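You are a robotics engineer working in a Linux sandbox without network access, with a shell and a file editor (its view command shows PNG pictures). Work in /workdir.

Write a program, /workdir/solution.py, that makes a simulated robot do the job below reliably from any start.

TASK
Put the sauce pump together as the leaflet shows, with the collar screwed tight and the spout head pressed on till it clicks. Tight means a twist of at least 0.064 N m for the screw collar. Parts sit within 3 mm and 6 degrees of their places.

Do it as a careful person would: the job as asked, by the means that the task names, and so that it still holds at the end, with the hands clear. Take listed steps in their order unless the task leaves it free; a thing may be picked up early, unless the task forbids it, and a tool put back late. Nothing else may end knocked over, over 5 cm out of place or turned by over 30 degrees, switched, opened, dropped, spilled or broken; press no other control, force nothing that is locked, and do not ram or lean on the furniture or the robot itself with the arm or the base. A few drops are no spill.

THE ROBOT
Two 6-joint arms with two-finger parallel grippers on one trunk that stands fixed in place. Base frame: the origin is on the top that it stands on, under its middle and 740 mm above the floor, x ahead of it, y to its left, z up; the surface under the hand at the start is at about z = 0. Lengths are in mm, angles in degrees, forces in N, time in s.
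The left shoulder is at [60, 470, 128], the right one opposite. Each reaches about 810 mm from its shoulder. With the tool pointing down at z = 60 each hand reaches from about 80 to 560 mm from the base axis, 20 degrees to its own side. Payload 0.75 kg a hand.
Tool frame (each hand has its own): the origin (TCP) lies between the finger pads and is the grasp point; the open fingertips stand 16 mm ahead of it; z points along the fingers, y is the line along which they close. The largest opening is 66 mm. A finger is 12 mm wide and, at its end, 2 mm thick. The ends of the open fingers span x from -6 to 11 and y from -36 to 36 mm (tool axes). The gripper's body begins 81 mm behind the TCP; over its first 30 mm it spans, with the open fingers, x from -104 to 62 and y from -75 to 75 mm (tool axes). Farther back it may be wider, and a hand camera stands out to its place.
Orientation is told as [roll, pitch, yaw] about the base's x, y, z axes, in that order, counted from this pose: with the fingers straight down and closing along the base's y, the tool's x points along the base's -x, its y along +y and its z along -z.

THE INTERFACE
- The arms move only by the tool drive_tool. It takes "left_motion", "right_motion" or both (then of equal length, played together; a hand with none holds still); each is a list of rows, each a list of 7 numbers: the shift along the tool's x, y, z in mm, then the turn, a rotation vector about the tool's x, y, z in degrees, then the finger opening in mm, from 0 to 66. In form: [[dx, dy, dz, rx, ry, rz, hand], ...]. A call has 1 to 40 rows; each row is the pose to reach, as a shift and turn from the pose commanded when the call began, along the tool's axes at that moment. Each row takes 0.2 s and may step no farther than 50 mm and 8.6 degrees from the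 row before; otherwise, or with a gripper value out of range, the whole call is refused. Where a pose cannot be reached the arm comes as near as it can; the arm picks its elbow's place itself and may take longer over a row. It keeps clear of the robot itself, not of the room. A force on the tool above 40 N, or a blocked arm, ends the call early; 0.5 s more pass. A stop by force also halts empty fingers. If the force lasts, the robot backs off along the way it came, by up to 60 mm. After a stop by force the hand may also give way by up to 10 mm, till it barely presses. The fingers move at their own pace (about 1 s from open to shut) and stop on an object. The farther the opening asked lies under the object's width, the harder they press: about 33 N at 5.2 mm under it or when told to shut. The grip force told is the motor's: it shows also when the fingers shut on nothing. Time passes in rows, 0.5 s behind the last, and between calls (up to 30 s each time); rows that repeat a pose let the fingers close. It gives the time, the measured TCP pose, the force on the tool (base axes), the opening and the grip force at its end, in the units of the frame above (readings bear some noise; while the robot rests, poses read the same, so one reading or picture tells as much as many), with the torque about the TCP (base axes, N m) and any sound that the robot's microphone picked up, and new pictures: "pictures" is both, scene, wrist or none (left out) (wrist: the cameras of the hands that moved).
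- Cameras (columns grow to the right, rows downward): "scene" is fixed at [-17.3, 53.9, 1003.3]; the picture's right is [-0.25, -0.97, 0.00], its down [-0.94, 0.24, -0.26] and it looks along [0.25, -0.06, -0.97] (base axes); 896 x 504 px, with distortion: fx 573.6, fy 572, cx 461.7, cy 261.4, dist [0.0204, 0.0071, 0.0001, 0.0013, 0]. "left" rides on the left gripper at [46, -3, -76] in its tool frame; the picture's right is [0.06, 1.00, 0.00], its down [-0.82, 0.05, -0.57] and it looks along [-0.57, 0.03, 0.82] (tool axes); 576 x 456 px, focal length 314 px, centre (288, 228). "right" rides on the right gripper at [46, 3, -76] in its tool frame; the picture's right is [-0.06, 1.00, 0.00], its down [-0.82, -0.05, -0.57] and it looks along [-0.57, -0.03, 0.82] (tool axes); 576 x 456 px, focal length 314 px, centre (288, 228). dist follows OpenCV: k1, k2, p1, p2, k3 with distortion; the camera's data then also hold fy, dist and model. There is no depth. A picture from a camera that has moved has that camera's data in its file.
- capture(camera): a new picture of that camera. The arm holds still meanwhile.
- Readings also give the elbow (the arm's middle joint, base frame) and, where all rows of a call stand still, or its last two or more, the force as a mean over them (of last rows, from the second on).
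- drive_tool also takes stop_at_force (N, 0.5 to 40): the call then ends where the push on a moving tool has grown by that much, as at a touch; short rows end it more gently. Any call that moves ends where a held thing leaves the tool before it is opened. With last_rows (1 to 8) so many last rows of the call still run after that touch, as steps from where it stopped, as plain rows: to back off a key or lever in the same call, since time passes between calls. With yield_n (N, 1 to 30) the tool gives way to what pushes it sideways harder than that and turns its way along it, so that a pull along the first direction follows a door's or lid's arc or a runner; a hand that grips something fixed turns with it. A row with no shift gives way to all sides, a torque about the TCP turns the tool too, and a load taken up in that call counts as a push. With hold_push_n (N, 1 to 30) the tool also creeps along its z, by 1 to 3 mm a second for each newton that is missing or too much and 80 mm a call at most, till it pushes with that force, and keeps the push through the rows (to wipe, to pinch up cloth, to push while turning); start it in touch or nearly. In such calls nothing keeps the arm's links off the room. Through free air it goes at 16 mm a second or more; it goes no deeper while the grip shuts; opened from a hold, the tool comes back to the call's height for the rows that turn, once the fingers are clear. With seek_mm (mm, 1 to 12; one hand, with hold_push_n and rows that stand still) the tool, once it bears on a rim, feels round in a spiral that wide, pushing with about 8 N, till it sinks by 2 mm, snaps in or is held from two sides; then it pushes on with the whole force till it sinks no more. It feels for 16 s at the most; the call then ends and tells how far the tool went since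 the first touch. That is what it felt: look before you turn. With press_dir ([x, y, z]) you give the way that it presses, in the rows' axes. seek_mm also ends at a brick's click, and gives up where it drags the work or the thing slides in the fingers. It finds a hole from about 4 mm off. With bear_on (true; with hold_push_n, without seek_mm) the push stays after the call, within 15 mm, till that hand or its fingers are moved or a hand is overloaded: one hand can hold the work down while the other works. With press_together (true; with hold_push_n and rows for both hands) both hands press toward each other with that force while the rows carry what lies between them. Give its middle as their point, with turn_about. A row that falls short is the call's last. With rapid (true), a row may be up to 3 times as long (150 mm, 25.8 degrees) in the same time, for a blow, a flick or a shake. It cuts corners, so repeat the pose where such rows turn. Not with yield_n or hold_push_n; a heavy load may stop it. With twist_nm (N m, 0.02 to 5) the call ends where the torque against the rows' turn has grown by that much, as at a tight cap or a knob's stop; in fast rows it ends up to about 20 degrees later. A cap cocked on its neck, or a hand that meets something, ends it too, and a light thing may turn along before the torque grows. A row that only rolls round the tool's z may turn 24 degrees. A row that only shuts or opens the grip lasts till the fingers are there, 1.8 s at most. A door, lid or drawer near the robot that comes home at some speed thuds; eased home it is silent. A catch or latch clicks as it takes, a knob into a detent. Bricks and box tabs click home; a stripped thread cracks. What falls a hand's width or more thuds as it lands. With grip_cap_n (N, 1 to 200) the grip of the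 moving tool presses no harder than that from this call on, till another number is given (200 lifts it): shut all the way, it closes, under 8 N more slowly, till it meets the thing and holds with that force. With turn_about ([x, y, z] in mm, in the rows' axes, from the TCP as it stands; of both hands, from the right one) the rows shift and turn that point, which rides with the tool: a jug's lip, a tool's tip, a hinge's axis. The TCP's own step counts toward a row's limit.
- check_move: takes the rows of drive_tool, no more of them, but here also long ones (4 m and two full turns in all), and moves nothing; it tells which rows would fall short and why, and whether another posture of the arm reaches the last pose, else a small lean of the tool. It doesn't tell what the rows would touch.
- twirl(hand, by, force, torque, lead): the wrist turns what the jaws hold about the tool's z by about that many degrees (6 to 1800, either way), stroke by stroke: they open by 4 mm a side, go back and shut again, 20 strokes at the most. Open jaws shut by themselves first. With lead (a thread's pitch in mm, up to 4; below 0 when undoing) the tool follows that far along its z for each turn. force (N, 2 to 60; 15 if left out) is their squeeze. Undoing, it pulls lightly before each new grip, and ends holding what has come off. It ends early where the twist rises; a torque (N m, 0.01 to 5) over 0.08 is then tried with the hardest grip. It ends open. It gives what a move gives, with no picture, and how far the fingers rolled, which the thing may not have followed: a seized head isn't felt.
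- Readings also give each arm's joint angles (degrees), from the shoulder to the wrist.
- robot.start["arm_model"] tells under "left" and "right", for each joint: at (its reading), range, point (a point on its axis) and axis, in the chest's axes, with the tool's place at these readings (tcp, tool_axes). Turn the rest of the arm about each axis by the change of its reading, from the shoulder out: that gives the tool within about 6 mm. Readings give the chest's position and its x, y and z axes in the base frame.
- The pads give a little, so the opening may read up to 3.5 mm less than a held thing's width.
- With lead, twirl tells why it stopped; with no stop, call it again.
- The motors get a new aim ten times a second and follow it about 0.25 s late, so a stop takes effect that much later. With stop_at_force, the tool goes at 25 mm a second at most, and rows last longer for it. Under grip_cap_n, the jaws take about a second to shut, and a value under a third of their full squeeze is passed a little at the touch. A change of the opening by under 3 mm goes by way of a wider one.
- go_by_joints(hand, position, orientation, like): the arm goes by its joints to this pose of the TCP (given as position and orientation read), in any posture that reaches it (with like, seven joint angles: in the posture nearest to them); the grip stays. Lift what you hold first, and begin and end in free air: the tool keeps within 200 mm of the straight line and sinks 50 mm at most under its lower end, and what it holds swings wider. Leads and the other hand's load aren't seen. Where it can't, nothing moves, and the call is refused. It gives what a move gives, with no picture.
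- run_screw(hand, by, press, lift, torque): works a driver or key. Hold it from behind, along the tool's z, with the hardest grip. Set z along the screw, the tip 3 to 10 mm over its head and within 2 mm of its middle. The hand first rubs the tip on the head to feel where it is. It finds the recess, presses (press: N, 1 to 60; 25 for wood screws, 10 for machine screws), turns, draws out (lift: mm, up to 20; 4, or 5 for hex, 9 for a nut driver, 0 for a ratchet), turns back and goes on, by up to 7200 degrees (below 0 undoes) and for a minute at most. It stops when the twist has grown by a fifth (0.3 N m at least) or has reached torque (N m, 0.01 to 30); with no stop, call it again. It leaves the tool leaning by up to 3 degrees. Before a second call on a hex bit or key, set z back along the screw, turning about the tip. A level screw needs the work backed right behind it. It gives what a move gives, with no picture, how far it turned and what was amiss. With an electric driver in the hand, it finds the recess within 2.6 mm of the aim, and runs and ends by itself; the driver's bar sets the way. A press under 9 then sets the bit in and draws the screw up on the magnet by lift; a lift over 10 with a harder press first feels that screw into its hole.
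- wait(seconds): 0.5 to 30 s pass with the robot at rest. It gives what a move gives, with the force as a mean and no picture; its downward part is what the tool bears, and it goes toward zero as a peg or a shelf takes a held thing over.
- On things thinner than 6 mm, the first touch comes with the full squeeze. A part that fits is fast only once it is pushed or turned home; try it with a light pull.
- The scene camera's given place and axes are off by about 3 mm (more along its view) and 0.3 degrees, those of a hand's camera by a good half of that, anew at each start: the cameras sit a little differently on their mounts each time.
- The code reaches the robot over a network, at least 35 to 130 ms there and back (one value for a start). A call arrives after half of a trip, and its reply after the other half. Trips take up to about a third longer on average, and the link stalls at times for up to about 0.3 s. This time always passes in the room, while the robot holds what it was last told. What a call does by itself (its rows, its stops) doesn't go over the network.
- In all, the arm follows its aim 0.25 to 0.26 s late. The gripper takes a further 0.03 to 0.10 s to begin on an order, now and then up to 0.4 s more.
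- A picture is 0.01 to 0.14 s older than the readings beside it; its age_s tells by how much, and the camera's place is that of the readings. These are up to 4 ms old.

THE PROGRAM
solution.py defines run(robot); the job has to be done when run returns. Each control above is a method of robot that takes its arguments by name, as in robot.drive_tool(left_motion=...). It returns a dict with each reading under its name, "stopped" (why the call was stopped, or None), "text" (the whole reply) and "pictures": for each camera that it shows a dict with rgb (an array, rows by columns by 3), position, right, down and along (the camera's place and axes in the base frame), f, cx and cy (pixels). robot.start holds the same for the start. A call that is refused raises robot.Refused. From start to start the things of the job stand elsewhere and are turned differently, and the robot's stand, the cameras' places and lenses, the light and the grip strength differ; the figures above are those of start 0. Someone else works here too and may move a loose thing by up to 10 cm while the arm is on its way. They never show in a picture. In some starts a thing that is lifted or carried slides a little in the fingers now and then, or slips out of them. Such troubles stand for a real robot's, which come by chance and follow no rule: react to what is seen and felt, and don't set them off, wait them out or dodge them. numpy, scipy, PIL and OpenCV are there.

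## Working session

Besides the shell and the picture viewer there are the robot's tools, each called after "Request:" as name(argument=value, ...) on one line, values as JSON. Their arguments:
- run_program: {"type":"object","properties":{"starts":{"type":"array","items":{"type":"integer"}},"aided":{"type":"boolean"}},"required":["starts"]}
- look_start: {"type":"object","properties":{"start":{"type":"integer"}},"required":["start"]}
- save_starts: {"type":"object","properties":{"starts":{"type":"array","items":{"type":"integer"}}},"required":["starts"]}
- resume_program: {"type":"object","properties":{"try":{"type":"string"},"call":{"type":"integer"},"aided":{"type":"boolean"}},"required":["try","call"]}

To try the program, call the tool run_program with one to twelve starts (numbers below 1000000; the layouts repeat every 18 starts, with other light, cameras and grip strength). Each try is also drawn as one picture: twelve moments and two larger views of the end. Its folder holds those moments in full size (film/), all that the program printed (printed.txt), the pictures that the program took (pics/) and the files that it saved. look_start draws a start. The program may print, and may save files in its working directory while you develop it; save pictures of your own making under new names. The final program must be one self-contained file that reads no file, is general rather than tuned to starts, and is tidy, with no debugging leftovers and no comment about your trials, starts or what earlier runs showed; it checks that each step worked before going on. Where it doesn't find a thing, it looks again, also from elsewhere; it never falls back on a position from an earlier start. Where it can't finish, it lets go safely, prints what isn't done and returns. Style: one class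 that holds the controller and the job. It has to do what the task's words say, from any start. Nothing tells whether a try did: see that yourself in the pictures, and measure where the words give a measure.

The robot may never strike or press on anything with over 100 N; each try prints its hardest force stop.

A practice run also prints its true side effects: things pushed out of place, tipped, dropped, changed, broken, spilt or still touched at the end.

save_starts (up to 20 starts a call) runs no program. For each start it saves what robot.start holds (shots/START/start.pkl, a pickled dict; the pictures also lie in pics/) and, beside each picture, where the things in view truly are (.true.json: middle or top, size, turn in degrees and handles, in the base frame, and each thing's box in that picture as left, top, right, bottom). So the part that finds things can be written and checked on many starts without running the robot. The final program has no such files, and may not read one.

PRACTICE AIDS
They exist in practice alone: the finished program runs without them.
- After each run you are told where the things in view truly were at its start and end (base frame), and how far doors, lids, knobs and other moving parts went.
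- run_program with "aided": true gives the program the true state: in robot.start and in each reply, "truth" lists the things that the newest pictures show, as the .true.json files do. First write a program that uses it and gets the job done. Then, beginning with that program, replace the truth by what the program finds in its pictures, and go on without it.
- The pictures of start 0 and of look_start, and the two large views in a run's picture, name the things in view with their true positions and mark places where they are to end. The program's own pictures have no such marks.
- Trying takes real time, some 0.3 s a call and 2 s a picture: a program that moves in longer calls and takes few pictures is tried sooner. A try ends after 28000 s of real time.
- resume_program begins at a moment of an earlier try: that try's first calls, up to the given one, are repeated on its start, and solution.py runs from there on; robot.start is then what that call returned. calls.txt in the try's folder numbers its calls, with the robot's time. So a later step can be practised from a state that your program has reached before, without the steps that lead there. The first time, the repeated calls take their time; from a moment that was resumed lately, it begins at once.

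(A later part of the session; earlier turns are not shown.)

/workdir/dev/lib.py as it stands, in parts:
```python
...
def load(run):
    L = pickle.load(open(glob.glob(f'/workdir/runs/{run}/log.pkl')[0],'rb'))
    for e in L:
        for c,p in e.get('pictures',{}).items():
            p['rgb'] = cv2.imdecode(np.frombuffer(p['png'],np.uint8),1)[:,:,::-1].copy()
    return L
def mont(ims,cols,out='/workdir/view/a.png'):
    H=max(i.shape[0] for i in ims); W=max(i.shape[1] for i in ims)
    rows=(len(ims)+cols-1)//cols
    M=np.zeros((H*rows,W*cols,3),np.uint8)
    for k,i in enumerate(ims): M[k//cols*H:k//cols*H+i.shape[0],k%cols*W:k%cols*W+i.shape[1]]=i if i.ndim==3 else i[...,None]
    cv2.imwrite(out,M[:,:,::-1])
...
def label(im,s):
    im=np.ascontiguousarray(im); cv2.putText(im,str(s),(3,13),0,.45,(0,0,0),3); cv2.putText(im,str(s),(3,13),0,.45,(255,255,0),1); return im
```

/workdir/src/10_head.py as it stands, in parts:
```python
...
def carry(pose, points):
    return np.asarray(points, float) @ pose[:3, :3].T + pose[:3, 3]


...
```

```bash
cd /workdir; cat dev/base.py; cat dev/e4.py; cat dev/fit0.py; cat dev/geo.py
```

```text
import numpy as np, cv2, time, os, pickle
from scipy.spatial.transform import Rotation as Rot
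R0 = np.diag([-1.0, 1.0, -1.0])
def rpy2R(o): return Rot.from_euler('xyz', o, degrees=True).as_matrix() @ R0
def R2rpy(R): return Rot.from_matrix(R @ R0).as_euler('xyz', degrees=True)
def aim(yaw,pitch=0): return rpy2R([0,pitch,yaw])
def rot(ax,a): return Rot.from_euler(ax,a,degrees=True).as_matrix()
SG={'left':1,'right':-1}
UP=np.hypot(300,59.55); OFF=np.degrees(np.arctan2(59.55,300))
def fk(h,q):
    s=SG[h]; R=rot('z',-s*q[0])@rot('y',q[1]); p=np.array([60,470*s,128.])+R@[59.55,0,300]
    R=R@rot('y',q[2]); p=p+R@[0,0,300]
    R=R@rot('z',-s*q[3])@rot('y',q[4])@rot('z',-s*q[5])
    return p+R@[0,0,199.7],R
def ik(h,p,R):
    s=SG[h]; w=p-199.7*R[:,2]-[60,470*s,128.]; d=np.linalg.norm(w)
    c=(d*d-UP*UP-300**2)/(2*UP*300)
    if abs(c)>1: return None
    e=np.arccos(c); a1=np.degrees(np.arctan2(w[1],w[0]))
    q2=np.degrees(np.arctan2(np.hypot(w[0],w[1]),w[2])-np.arctan2(300*np.sin(e),UP+300*np.cos(e)))-OFF; q3=np.degrees(e)+OFF
    a,b,c=Rot.from_matrix((rot('z',a1)@rot('y',q2+q3)).T@R).as_euler('ZYZ',degrees=True)
    return np.array([-s*a1,q2,q3,-s*a,b,-s*c])
def ok(q): return q is not None and q[2]>22 and q[2]<165 and abs(q[3])<100 and 8<q[4]<122 and abs(q[5])<170 and -90<q[1]<68
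class Dev:
    def __init__(s, robot):
        s.r = robot; s.last = robot.start; s.items=[]; s.f=open('dev.txt','w')
        s.cmd = {h: [np.array(s.last[h+'_position'], float), rpy2R(s.last[h+'_orientation'])] for h in ('left','right')}
        s.gap = {'left':66.0,'right':66.0}; s.add(robot.start)
    def add(s, r, **kw):
        s.last=r
        e = {k:v for k,v in r.items() if k not in ('pictures',)}
        e['pictures'] = {c:{k:v for k,v in p.items()} for c,p in r.get('pictures',{}).items()}
        for c,p in e['pictures'].items():
            p['png'] = cv2.imencode('.png', p.pop('rgb')[:,:,::-1])[1].tobytes()
        e.update(kw); s.items.append(e); return r
    def save(s): pickle.dump(s.items, open('log.pkl','wb')); s.f.flush()
    def pose(s,h): return np.array(s.last[h+'_position'], float), rpy2R(s.last[h+'_orientation'])
    def q(s,h): return ik(h,*s.pose(h))
    def play(s,h,poses,pics='none',tag='',**kw):
        p0,Ra=s.cmd[h]
        rows=[[float(x) for x in (*(Ra.T@(p-p0)),*Rot.from_matrix(Ra.T@R).as_rotvec(degrees=True),s.gap[h])] for p,R in poses]
        r=s.r.drive_tool(**{h+'_motion': rows}, pictures=pics, **kw); s.cmd[h]=list(poses[-1])
        if r['stopped'] or 'short' in r['text']: print(tag,r['stopped'],r['text'][-300:])
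        return s.add(r,hand=h,cmd=[x.copy() for x in s.cmd[h]],tag=tag)
    def move(s,h,p,R,gap=None,hold=1,**kw):
        if gap is not None: s.gap[h]=gap
        p=np.array(p,float); qa,qb=ik(h,*s.cmd[h]),ik(h,p,R); pa=s.cmd[h][0]
        n=int(max(1,np.ceil(np.linalg.norm(p-pa)/35),np.ceil(np.linalg.norm(qb-qa)/6.5)))
        poses=[]
        for k in range(1,n+1):
            P,Rk=fk(h,qa+(qb-qa)*k/n); P2=pa+(p-pa)*k/n
            poses.append((P2 if ok(ik(h,P2,Rk)) else P,Rk))
        poses+=[poses[-1]]*hold
        while len(poses)>20: s.play(h,poses[:18]); poses=poses[18:]
        return s.play(h,poses,**kw)
    def joints(s,h,p,R,**kw):
        r=s.r.go_by_joints(hand=h,position=[float(x) for x in p],orientation=[float(x) for x in R2rpy(R)],**kw)
        s.cmd[h]=[np.array(p,float),R]
        return s.add(r,hand=h,cmd=[x.copy() for x in s.cmd[h]],tag='gbj')
def run(robot):
    d = Dev(robot)
    d.joints('right',[300,-470,260],aim(0)); d.joints('left',[300,470,260],aim(0))
    def view(h,name,P,yaw,pitch,dist,up=190):
        R=aim(yaw,pitch); ray=R@np.array([-.57+.04,0,.82]); ray/=np.linalg.norm(ray)
        p=np.array(P,float)-ray*dist-R@[46,0,-76]
        if not ok(ik(h,p,R)): print('skip',name,yaw,pitch); return
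        p0,Ra=d.cmd[h]
        for q,Q in (([p0[0],p0[1],max(p0[2],up)],Ra),([p[0],p[1],max(p[2],up)],R)):
            if ok(ik(h,np.array(q),Q)): d.move(h,q,Q,hold=0)
        d.move(h,p,R,hold=3,pics='wrist',tag=name)
    B=[316,-279,80]
    for yaw,pitch,dist in ((0,20,110),(0,0,120),(0,-25,140),(0,-45,140),(22,-45,140),(45,-45,140),(67,-45,140),(90,-45,140),(90,0,120),(-40,-20,140),(150,0,120)): view('right','barrel',B,yaw,pitch,dist)
    view('right','barrel',[316,-279,45],30,-45,170)
    for yaw,pitch,dist in ((0,20,115),(0,0,115),(0,-35,130),(90,-35,130),(90,0,115)): view('right','spring',[249,-113,28],yaw,pitch,dist)
    for yaw,pitch,dist in ((90,20,160),(90,0,160),(90,-40,160),(130,-30,160)): view('right','plunger',[128,-187,50],yaw,pitch,dist)
    for yaw,pitch,dist in ((90,20,120),(90,0,125),(90,-25,150)): view('right','ball',[177,-252,8],yaw,pitch,dist)
    for yaw,pitch,dist in ((0,25,130),(0,0,130),(30,-35,140),(80,-35,140),(90,0,130),(110,-35,140)): view('right','head',[437,-160,22],yaw,pitch,dist)
    d.move('right',[*d.cmd['right'][0][:2],200],d.cmd['right'][1]); d.move('right',[300,-470,260],aim(0))
    for yaw,pitch,dist in ((0,30,130),(0,0,130),(-90,0,130),(-90,-35,170),(0,-35,170),(-45,-20,150),(-90,25,220),(0,25,240),(-40,0,240)): view('left','lid',[322,347,30],yaw,pitch,dist)
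    for yaw,pitch,dist in ((-90,25,120),(-90,0,125),(-90,-35,140),(-40,-20,140)): view('left','collar',[197,155,12],yaw,pitch,dist)
    for yaw,pitch,dist in ((-50,25,240),(-50,0,220),(40,0,220),(-140,0,220),(-140,-30,220),(-90,-30,240)): view('left','jar',[347,107,80],yaw,pitch,dist)
    d.add(robot.capture(camera='scene'))
    for h in ('left','right'):
        d.move(h,[*d.cmd[h][0][:2],220],d.cmd[h][1]); d.move(h,[260,330*SG[h],200],aim(0 if h=='right' else -60,20))
        for g in (66,55,44,33,22,11,0):
            d.move(h,*d.cmd[h],gap=g,hold=4,pics='wrist',tag='gap')
    d.save()
from geo import *
from scipy.ndimage import map_coordinates
def finger_mask(ims):
    g=np.array([im.max(2) for im in ims]); m=(np.percentile(g,85,axis=0)<85).astype(np.uint8)
    m=cv2.morphologyEx(m,cv2.MORPH_OPEN,np.ones((5,5)))
    return cv2.dilate(m,np.ones((9,9)))>0
def grads(rgb,s):
    im=cv2.GaussianBlur(np.log(rgb.astype(np.float32)+25),(0,0),s)
    return cv2.Sobel(im,cv2.CV_32F,1,0)/8,cv2.Sobel(im,cv2.CV_32F,0,1)/8
def samp(A,uv):
    sh=uv.shape[:-1]; m=uv.reshape(1,-1,2).astype(np.float32)
    out=[cv2.remap(A,m[:,i:i+30000],None,cv2.INTER_LINEAR) for i in range(0,m.shape[1],30000)]
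    return np.concatenate(out,1).reshape(*sh,-1)
def pn(P,Tn,R,t):
    uv,z=proj(P,R,t); uv2,_=proj(P+Tn*0.5,R,t); d=uv2-uv; d/=np.linalg.norm(d,axis=1,keepdims=True)+1e-9
    return uv,np.c_[-d[:,1],d[:,0]],z
def model(T,t):
    ms=[]
    x=T['sauce jar']; ms.append(place(rrect(189,109,12,85),x['centre'],x['yaw']))
    x=T['pump lid']; ms.append(place(rrect(196,116,0,LZ),x['centre'],x['yaw'])); ms.append(place(rrect(BO,BO,0,33,3),x['centre'],x['yaw']))
    for n in ('green parts tray','green lid tray'):
        x=T[n]; P,Tn=place(rrect(170,260,12,10),x['centre'],x['yaw'])
        N=np.c_[Tn[:,1],-Tn[:,0]]; k=((t[:2]-P[:,:2])*N).sum(1)<0
        ms.append((P[k],Tn[k]))
        P=P[~k].copy(); P[:,2]=1; ms.append((P[::3],Tn[~k][::3]))
    x=T['screw collar']; P,Tn=place(circ(21,x['foot_top_z'][1],30),x['centre'],0)
    N=np.c_[Tn[:,1],-Tn[:,0]]; k=((t[:2]-P[:,:2])*N).sum(1)<0; ms.append((P[k],Tn[k]))
    P,Tn=cat(ms)
    # hide what is behind the jar
    x=T['sauce jar']; Rj=Rot.from_euler('z',x['yaw'],degrees=True).as_matrix(); c=np.array([*x['centre'][:2],0])
    a=(P-c)@Rj; b=(t-c)@Rj; s=np.linspace(0.02,1,40)[:,None,None]; Q=a+(b-a)*s
    hid=((abs(Q[...,0])<96)&(abs(Q[...,1])<56)&(Q[...,2]<84)).any(0)
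    return P[~hid],Tn[~hid]
LZ=17;BO=50
def fit(p,T,mask):
    R,t=camRt(p); P,Tn=model(T,t)
    gx,gy=grads(p['rgb'],2.0); ok=(~mask).astype(np.float32); ok[:3]=0; ok[-3:]=0; ok[:,:3]=0; ok[:,-3:]=0
    uv,n,z=pn(P,Tn,R,t); k=(z>30)&(abs(uv[:,0]-288)<330)&(abs(uv[:,1]-228)<270); P,Tn=P[k],Tn[k]
    if len(P)<30: return None
    G=np.dstack([gx,gy])*ok[...,None]
    best=[]
    for rz in np.arange(-6,6.1,1.5):
        for rx in np.arange(-7,7.1,.6):
            Rs=R@Rot.from_rotvec([[rx,ry,rz] for ry in np.arange(-7,7.1,.6)],degrees=True).as_matrix()
            uv,n,z=pn(P,Tn,Rs[len(Rs)//2],t)
            q=np.einsum('pi,kij->kpj',P-t,Rs); U=q[...,:2]/q[...,2:]*314.3+[287.5,227.5]
            g=samp(G,U); sc=np.minimum(np.linalg.norm(g[...,:3]*n[:,:1]+g[...,3:]*n[:,1:],axis=-1),0.08).sum(1)
            j=sc.argmax(); best.append((sc[j],Rs[j]))
    R=max(best,key=lambda b:b[0])[1]; t0=t.copy()
    gx,gy=grads(p['rgb'],0.8); G=np.dstack([gx,gy])
    for W,sg in ((10,4),(8,3),(6,2),(4,1.5),(3,1),(3,.7),(2,.7)):
        uv,n,z=pn(P,Tn,R,t); s=np.arange(-W,W+.01,.25)
        U=uv[:,None]+n[:,None]*s[:,None]; g=samp(G,U); m=np.linalg.norm(g[...,:3]*n[:,None,:1]+g[...,3:]*n[:,None,1:],axis=-1)
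        v=samp(ok,U)[...,0].min(1)>.9
        j=(m*np.exp(-(s/W)**2/2)).argmax(1); v&=(m[np.arange(len(j)),j]>0.04)&(j>0)&(j<len(s)-1)
        tgt=uv+n*s[j,None]
        for it in range(4):
            def res(x): return ((proj(P[v],R@Rot.from_rotvec(x[:3],degrees=True).as_matrix(),t+x[3:])[0]-tgt[v])*n[v]).sum(1)
            r=res(np.zeros(6)); J=np.array([(res(e*.01)-r)/.01 for e in np.eye(6)]).T
            w=1/(1+(r/sg)**2); H=J.T@(J*w[:,None])+np.diag([0,0,0,1,1,1])*.02
            dx=-np.linalg.solve(H,J.T@(w*r)+.02*np.r_[0,0,0,t-t0]); R=R@Rot.from_rotvec(dx[:3],degrees=True).as_matrix(); t=t+dx[3:]
    return dict(R=R,t=t,n=int(v.sum()),inl=float((abs(r)<1).mean()),sd=np.sqrt(np.diag(np.linalg.inv(H)))*2,P=P,H=H)
if __name__=='__main__':
    out={}
    for run in ('005_start0','005_start5','005_start10'):
        L=load(run); T=truth_all(L); ims=[]
        for h in ('left','right'):
            E=[e for e in L if e.get('hand')==h]; mask=finger_mask([e['pictures'][h]['rgb'] for e in E]); res=[]
            for e in E:
                p=e['pictures'][h]; f=fit(p,T,mask)
                if f is None: continue
                f['q']=np.array(e[h+'_joint angles']); f['R0'],f['t0']=camRt(p); f['pos']=e[h+'_position']; f['ori']=e[h+'_orientation']; f['F']=e[h+'_ft_force']; f['M']=e[h+'_moment']; f['cmd']=e['cmd']
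                res.append(f); ims.append(draw(p['rgb'].copy(),f['P'],f['R'],f['t'])[::-1,::-1])
            out[run,h]=(res,L[0]['arm_model'][h])
        mont(ims[2:8]+ims[28:31],3,f'/workdir/view/{run}.png')
    pickle.dump(out,open('fit0.pkl','wb'))
    for k,(res,_) in out.items():
        if k[0]!='005_start0': continue
        print(k)
        for f in res:
            print(f['n'],'%.2f'%f['inl'],np.round(f['q'][[0,1,3,4,5,6]]).astype(int),'dR',np.round(Rot.from_matrix(f['R']@f['R0'].T).as_rotvec(degrees=True),1),'dt',np.round(f['t']-f['t0'],1),'sd',np.round(f['sd'][3:].max(),1))
import numpy as np, cv2, pickle, json
from scipy.spatial.transform import Rotation as Rot
R0 = np.diag([-1.0, 1.0, -1.0])
def rpy2R(o): return Rot.from_euler('xyz', o, degrees=True).as_matrix() @ R0
def load(run):
    L = pickle.load(open(f'/workdir/runs/{run}/log.pkl','rb'))
    for e in L:
        for c,p in e.get('pictures',{}).items():
            p['rgb'] = cv2.imdecode(np.frombuffer(p['png'],np.uint8),1)[:,:,::-1].copy()
    return L
def camRt(p):
    R = np.array([p['right'],p['down'],p['along']],float).T
    u,_,v = np.linalg.svd(R)
    return u@v, np.array(p['position'],float)
def proj(P,R,t,f=314.3,c=(288,228)):
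    q=(P-t)@R
    return q[...,:2]/q[...,2:]*f+np.array(c)-0.5, q[...,2]
def rrect(a,b,r,z,step=5):
    pts=[];tan=[]
    for k in range(4):
        c,s=np.cos(k*np.pi/2),np.sin(k*np.pi/2); M=np.array([[c,-s],[s,c]])
        A,B=(a/2,b/2) if k%2==0 else (b/2,a/2)
        n=max(2,int(2*(B-r)/step))
        for y in (np.arange(n)+.5)/n*2*(B-r)-(B-r):
            pts.append([*(M@[A,y]),z]); tan.append([*(M@[0,1]),0])
    return np.array(pts),np.array(tan)
def circ(r,z,n=24):
    a=np.arange(n)*2*np.pi/n
    return np.c_[r*np.cos(a),r*np.sin(a),np.full(n,z)], np.c_[-np.sin(a),np.cos(a),np.zeros(n)]
def place(m,xy,yaw,z=0):
    R=Rot.from_euler('z',yaw,degrees=True).as_matrix()
    return m[0]@R.T+[xy[0],xy[1],z], m[1]@R.T
def cat(ms): return np.vstack([m[0] for m in ms]),np.vstack([m[1] for m in ms])
def truth_all(L):
    T={}
    for e in L:
        for t in e.get('truth',[]): T.setdefault(t['name'],t)
    return T
def world_model(T):
    ms=[]
    t=T['sauce jar']; ms.append(place(rrect(189,109,12,85),t['centre'],t['yaw']))
    t=T['pump lid']; ms.append(place(rrect(196,116,0,15),t['centre'],t['yaw'])); ms.append(place(rrect(52,52,0,33),t['centre'],t['yaw']))
    for n in ('green parts tray','green lid tray'):
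        t=T[n]; ms.append(place(rrect(170,260,12,10),t['centre'],t['yaw']))
    t=T['screw collar']; ms.append(place(circ(21,t['foot_top_z'][1]),t['centre'],0))
    t=T['pump barrel']; ms.append(place(circ(16,t['foot_top_z'][1]),t['centre'],0))
    t=T['spout head']
    t=T['valve ball']; ms.append(place(circ(8,t['centre'][2],10),t['centre'],0))
    return cat(ms)
def draw(im,P,R,t,col=(255,0,255),sc=1):
    uv,z=proj(P,R,t)
    for (u,v),d in zip(uv,z):
        if d>10 and abs(u)<2000 and abs(v)<2000: cv2.circle(im,(int(round(((u+.5)*sc-.5)*8)),int(round(((v+.5)*sc-.5)*8))),8,col,-1,cv2.LINE_AA,3)
    return im
def mont(ims,cols,out='/workdir/view/a.png',rgb=True):
    H=max(i.shape[0] for i in ims); W=max(i.shape[1] for i in ims)
    rows=(len(ims)+cols-1)//cols
    M=np.zeros((H*rows,W*cols,3),np.uint8)
    for k,i in enumerate(ims): M[k//cols*H:k//cols*H+i.shape[0],k%cols*W:k%cols*W+i.shape[1]]=i if i.ndim==3 else i[...,None]
    cv2.imwrite(out,M[:,:,::-1] if rgb else M)
```

```bash
cd /workdir; cat dev/a2.py; python - <<'E'
exec(open('dev/lib.py').read())
L=load('008_start0')
print([ (i,e.get('tag'),list(e['pictures'])) for i,e in enumerate(L) if e['pictures']])
for t in L[0]['truth']: print(t)
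print({k:v for k,v in L[0]['pictures']['scene'].items() if k not in('png','rgb')})
print({k:v for k,v in L[0]['pictures']['left'].items() if k not in('png','rgb')})
print(L[5]['text'])
E
```

```text
from geo import *
import sys
L=load(sys.argv[1]); tags=sys.argv[2].split(','); W=int(sys.argv[3]); sc=float(sys.argv[4]); cols=int(sys.argv[5])
ims=[]
for i,e in enumerate(L):
    if e.get('tag') in tags and e['pictures']:
        p=e['pictures'][e['hand']]; im=p['rgb'][::-1,::-1][240-W//2:240+W//2,288-W//2:288+W//2]
        im=cv2.resize(im,None,fx=sc,fy=sc,interpolation=cv2.INTER_CUBIC); cv2.putText(im,f"{i} {e['tag']}",(3,14),0,.5,(255,255,0),1); ims.append(im)
mont(ims,cols)
[(0, None, ['scene', 'right', 'left']), (5, 'barrel', ['right']), (8, 'barrel', ['right']), (11, 'barrel', ['right']), (14, 'barrel', ['right']), (17, 'barrel', ['right']), (20, 'barrel', ['right']), (23, 'barrel', ['right']), (26, 'barrel', ['right']), (29, 'barrel', ['right']), (33, 'barrel', ['right']), (37, 'barrel', ['right']), (41, 'spring', ['right']), (44, 'spring', ['right']), (47, 'spring', ['right']), (51, 'spring', ['right']), (54, 'spring', ['right']), (57, 'plunger', ['right']), (60, 'plunger', ['right']), (63, 'plunger', ['right']), (66, 'plunger', ['right']), (69, 'ball', ['right']), (72, 'ball', ['right']), (75, 'ball', ['right']), (78, 'head', ['right']), (80, 'head', ['right']), (83, 'head', ['right']), (86, 'head', ['right']), (89, 'head', ['right']), (92, 'head', ['right']), (97, 'lid', ['left']), (100, 'lid', ['left']), (103, 'lid', ['left']), (106, 'lid', ['left']), (110, 'lid', ['left']), (113, 'lid', ['left']), (116, 'lid', ['left']), (119, 'lid', ['left']), (122, 'lid', ['left']), (125, 'collar', ['left']), (128, 'collar', ['left']), (131, 'collar', ['left']), (134, 'collar',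 ['left']), (137, 'jar', ['left']), (140, 'jar', ['left']), (144, 'jar', ['left']), (147, 'jar', ['left']), (150, 'jar', ['left']), (151, None, ['scene']), (154, 'gap', ['left']), (155, 'gap', ['left']), (156, 'gap', ['left']), (157, 'gap', ['left']), (158, 'gap', ['left']), (159, 'gap', ['left']), (160, 'gap', ['left']), (163, 'gap', ['right']), (164, 'gap', ['right']), (165, 'gap', ['right']), (166, 'gap', ['right']), (167, 'gap', ['right']), (168, 'gap', ['right']), (169, 'gap', ['right'])]
{'name': 'sauce jar', 'centre': [347.0, 107.0, 43.0], 'size': [190.0, 110.0, 85.0], 'yaw': 130.0, 'tilt': 0, 'foot_top_z': [0.0, 85.0]}
{'name': 'pump lid', 'centre': [322.0, 347.0, 19.0], 'size': [196.0, 116.0, 29.0], 'yaw': -1.0, 'tilt': 0, 'foot_top_z': [4.0, 33.0]}
{'name': 'pump barrel', 'centre': [316.0, -279.0, 51.0], 'size': [48.0, 48.0, 102.0], 'yaw': 141.0, 'tilt': 0, 'foot_top_z': [0.0, 102.0]}
{'name': 'valve ball', 'centre': [177.0, -252.0, 8.0], 'size': [16.0, 16.0, 16.0], 'yaw': -19.0, 'tilt': 0, 'foot_top_z': [0.0, 16.0]}
{'name': 'pump spring', 'centre': [249.0, -113.0, 22.0], 'size': [25.0, 24.0, 36.0], 'yaw': 57.0, 'tilt': 0, 'foot_top_z': [4.0, 40.0]}
{'name': 'plunger', 'centre': [128.0, -187.0, 43.0], 'size': [25.0, 25.0, 86.0], 'yaw': 37.0, 'tilt': 0, 'foot_top_z': [0.0, 86.0]}
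{'name': 'screw collar', 'centre': [197.0, 155.0, 9.0], 'size': [42.0, 42.0, 17.0], 'yaw': -71.0, 'tilt': 0, 'foot_top_z': [0.0, 17.0]}
{'name': 'spout head', 'centre': [431.0, -167.0, 17.0], 'size': [34.0, 89.0, 33.0], 'yaw': -70.0, 'tilt': 0, 'foot_top_z': [0.0, 33.0]}
{'name': 'green parts tray', 'centre': [300.0, -120.0, 8.0], 'size': [170.0, 260.0, 16.0], 'yaw': -90.0, 'tilt': 0, 'foot_top_z': [0.0, 16.0]}
{'name': 'sauce pump leaflet', 'centre': [600.0, 100.0, 133.0], 'size': [420.0, 193.0, 265.0], 'yaw': -90.0, 'tilt': 0, 'foot_top_z': [0.0, 265.0]}
{'name': 'green lid tray', 'centre': [336.0, 340.0, 5.0], 'size': [170.0, 260.0, 10.0], 'yaw': -91.0, 'tilt': 0, 'foot_top_z': [0.0, 10.0]}
{'name': 'glass cloth', 'centre': [578.0, -256.0, 27.0], 'corners': [[534.0, -376.0, 6.0], [622.0, -335.0, 33.0], [642.0, -133.0, 1.0], [532.0, -131.0, 20.0]], 'top_z': 87.0, 'own_corners': [[540.0, -300.0, 1.0], [548.0, -385.0, 6.0], [612.0, -285.0, 1.0], [522.0, -140.0, 11.0]], 'lies_open': 0.17}
{'position': array([ -17.3,   53.9, 1003.3]), 'right': array([-0.25, -0.97,  0.  ]), 'down': array([-0.94,  0.24, -0.26]), 'along': array([ 0.25, -0.06, -0.97]), 'f': 573.6, 'cx': 461.7, 'cy': 261.4, 'fy': 572.0, 'dist': array([0.02, 0.01, 0.  , 0.  , 0.  ]), 'model': 'radial', 'age_s': 0.108}
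{'position': array([276.8, 139.6, 341. ]), 'right': array([-0.06,  1.  ,  0.01]), 'down': array([0.82, 0.04, 0.57]), 'along': array([ 0.57,  0.04, -0.82]), 'f': 314.3, 'cx': 288.0, 'cy': 228.0, 'age_s': 0.1}
time_s: 8.8
left_position: [300.9, 468.8, 255.6]
left_orientation: [0.1, 1.0, -0.1]
left_ft_force: [3.6, -0.1, 2.3]
left_mean force: [4.23, -0.57, 2.34]
left_moment: [-0.05, 0.12, 0.0]
left_finger_gap: 66.0
left_grip_force: 0.0
left_joint angles: [0.3, -21.5, 0.0, 106.4, -0.1, 96.1, 0.2]
left_elbow: [6.0, 469.8, 428.9]
right_position: [308.3, -279.0, 98.0]
right_orientation: [-0.2, 20.2, 0.1]
right_ft_force: [0.9, 0.6, 3.3]
right_mean force: [0.73, 0.58, 2.43]
right_moment: [-0.09, 0.15, 0.03]
right_finger_gap: 66.0
right_grip_force: 0.1
right_joint angles: [31.1, 8.1, 0.0, 107.9, 10.3, 81.8, 27.9]
right_elbow: [147.0, -418.0, 417.0]
right joints allow a turn about the tool's z of: [140.0, -200.0]
chest position: [-0.1, 0.1, 128.1]
chest axes: [[1.0, 0.0, 0.0], [0.0, 1.0, 0.0], [0.0, 0.0, 1.0]]
```

View /workdir/start0/pics/000_scene.png

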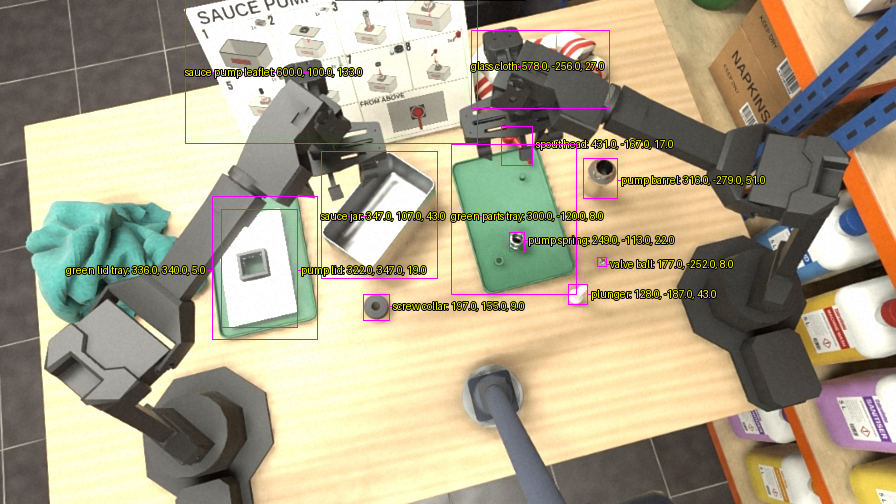

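```bash
cd /workdir; python - <<'E'
exec(open('dev/lib.py').read())
L=load('008_start0')
ims=[]
for i in (5,8,11,17,57,60,63,69,72,78,80,86,97,100,106,113,125,128,137,140):
    e=L[i]; p=e['pictures'][e['hand']]
    ims.append(label(cv2.resize(p['rgb'][::-1,::-1],None,fx=.6,fy=.6,interpolation=cv2.INTER_AREA),i))
mont(ims,5)
E
```

```text
(no output)
```

View /workdir/view/a.png

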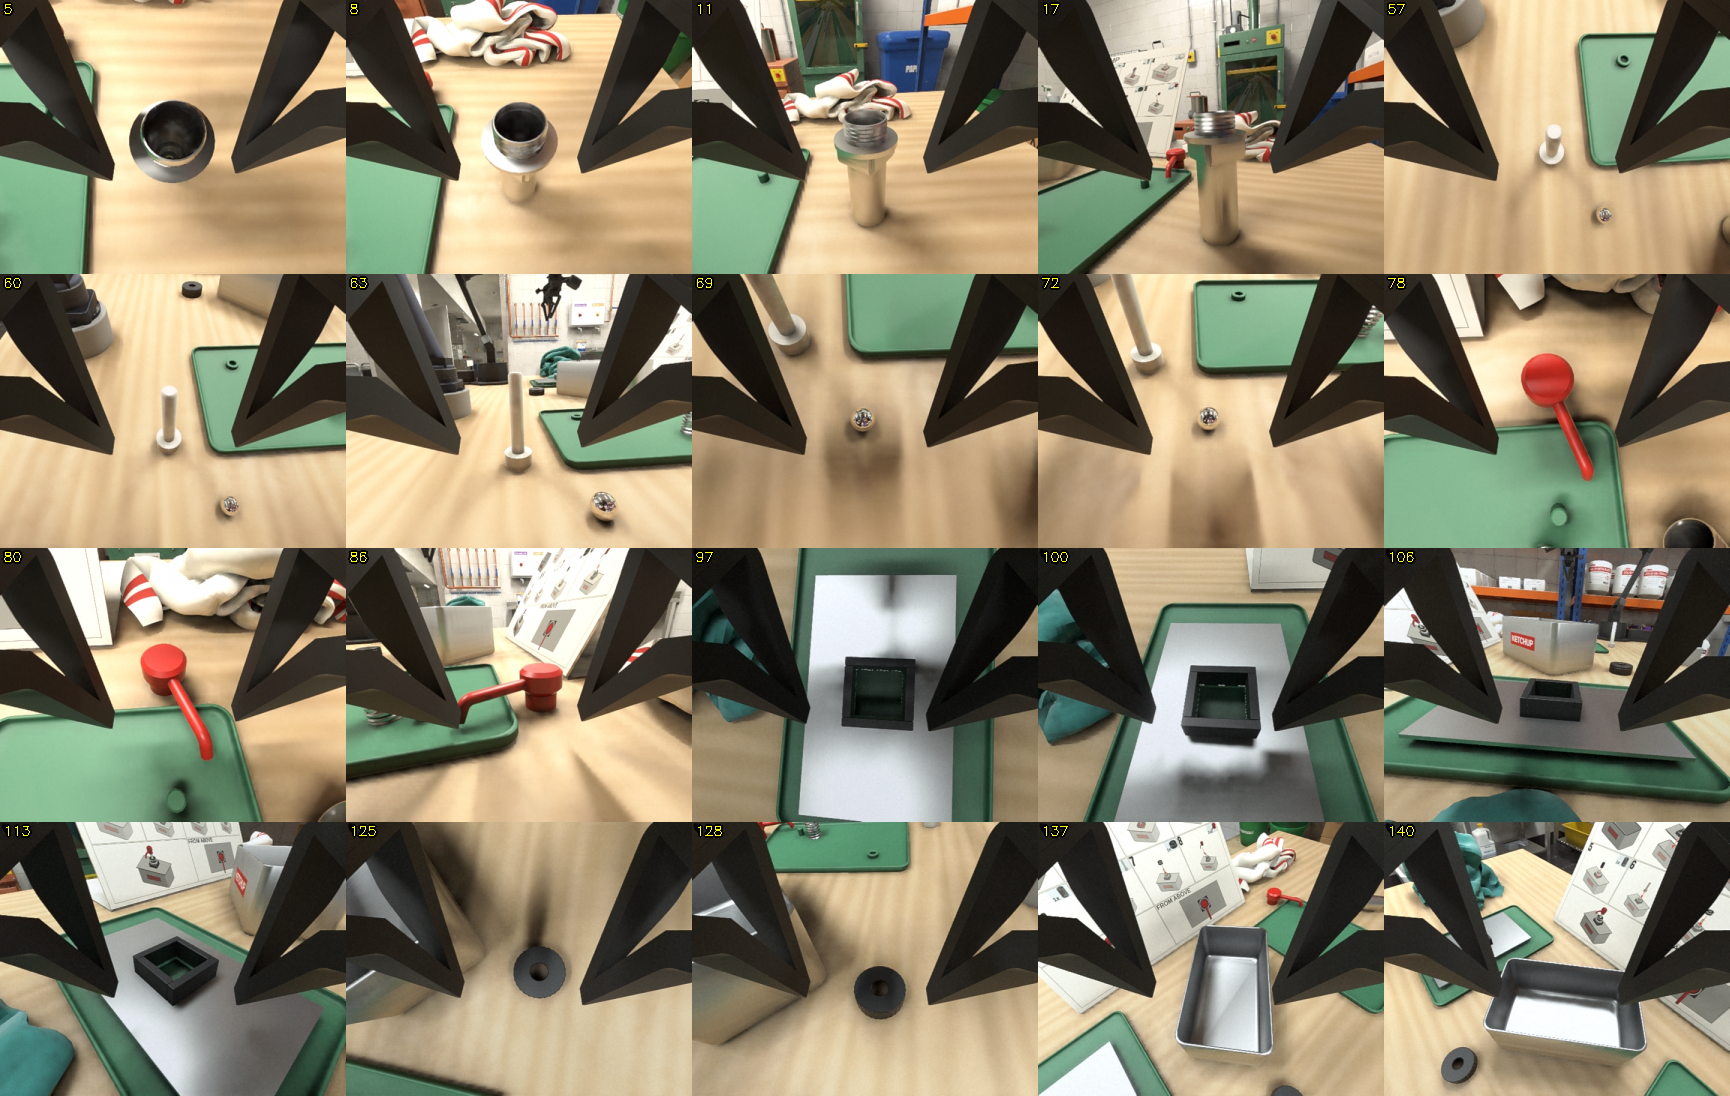

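```bash
cd /workdir; python - <<'E'
exec(open('dev/lib.py').read())
L=load('008_start0')
ims=[]
for i in (163,165,167,169):
    e=L[i]; p=e['pictures'][e['hand']]
    im=(255*(p['rgb']/255.)**.6).astype(np.uint8)
    im=cv2.resize(im,None,fx=1.3,fy=1.3)
    for u in range(0,576,50):
        for v in range(0,456,50): cv2.circle(im,(int(u*1.3),int(v*1.3)),2 if (u%100 or v%100) else 3,(255,0,255) if (u%100 or v%100) else (0,255,255),-1)
    ims.append(label(im,f"{i} {e['right_finger_gap']}"))
mont(ims,2)
E
```

```text
(no output)
```

View /workdir/view/a.png

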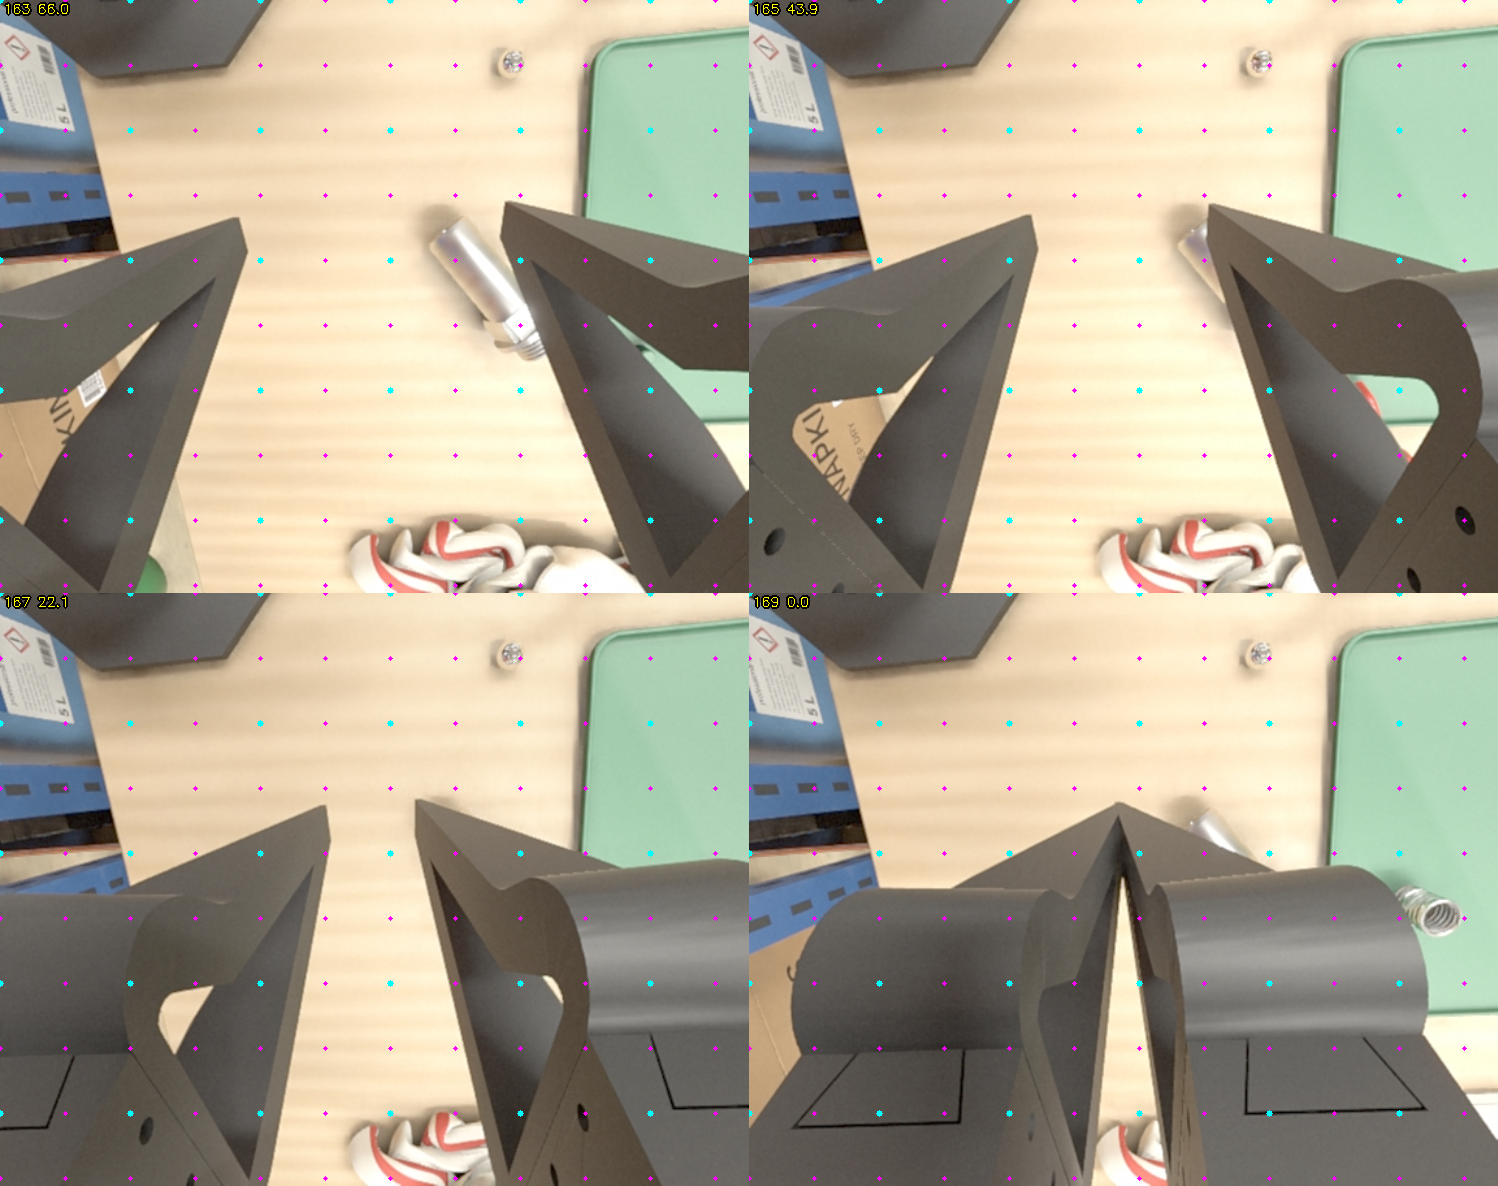

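```bash
cd /workdir; python - <<'E'
exec(open('dev/lib.py').read())
M=MOUNT['right']
def back(u,v,d): return carry(M,np.array([(u-287.5)/314.3*d,(v-227.5)/314.3*d,d]))
for n,u,v,d in (('A',183,167,101),('A',388,154,101),('B',189,193,96),('B',384,182,96),('C',100,455,66),('C',493,455,66),('D0',156,227,80),('D0',400,213,80),('E0',100,228,46),('E0',470,210,46),('F',100,195,92),('F',450,168,92)):
    print(n,back(u,v,d))
L=load('008_start0')
ims=[]
for i in (5,11,14,17,20,26,57,60,63,69,78,86,89,97,106,125,128,131,72,169):
    e=L[i]; p=e['pictures'][e['hand']]
    im=p['rgb'][::-1,::-1][130:370,178:418]
    if i==169: im=p['rgb'][::-1,::-1][140:280,0:140]
    ims.append(label(cv2.resize(im,(360,360),interpolation=cv2.INTER_CUBIC),i))
mont(ims,5)
E
```

```text
A [  6.41 -33.16  17.61]
A [ 5.87 32.8  20.01]
B [  1.8  -29.93   8.4 ]
B [ 0.97 29.68 10.33]
C [-28.03 -41.03 -49.68]
C [-32.99  41.35 -49.68]
D0 [  2.69 -33.27 -10.68]
D0 [ 1.87 28.9  -8.63]
E0 [ 21.68 -26.09 -38.61]
E0 [ 20.58  28.1  -37.09]
F [  4.75 -54.6    4.53]
F [ 5.05 48.05  9.08]
```

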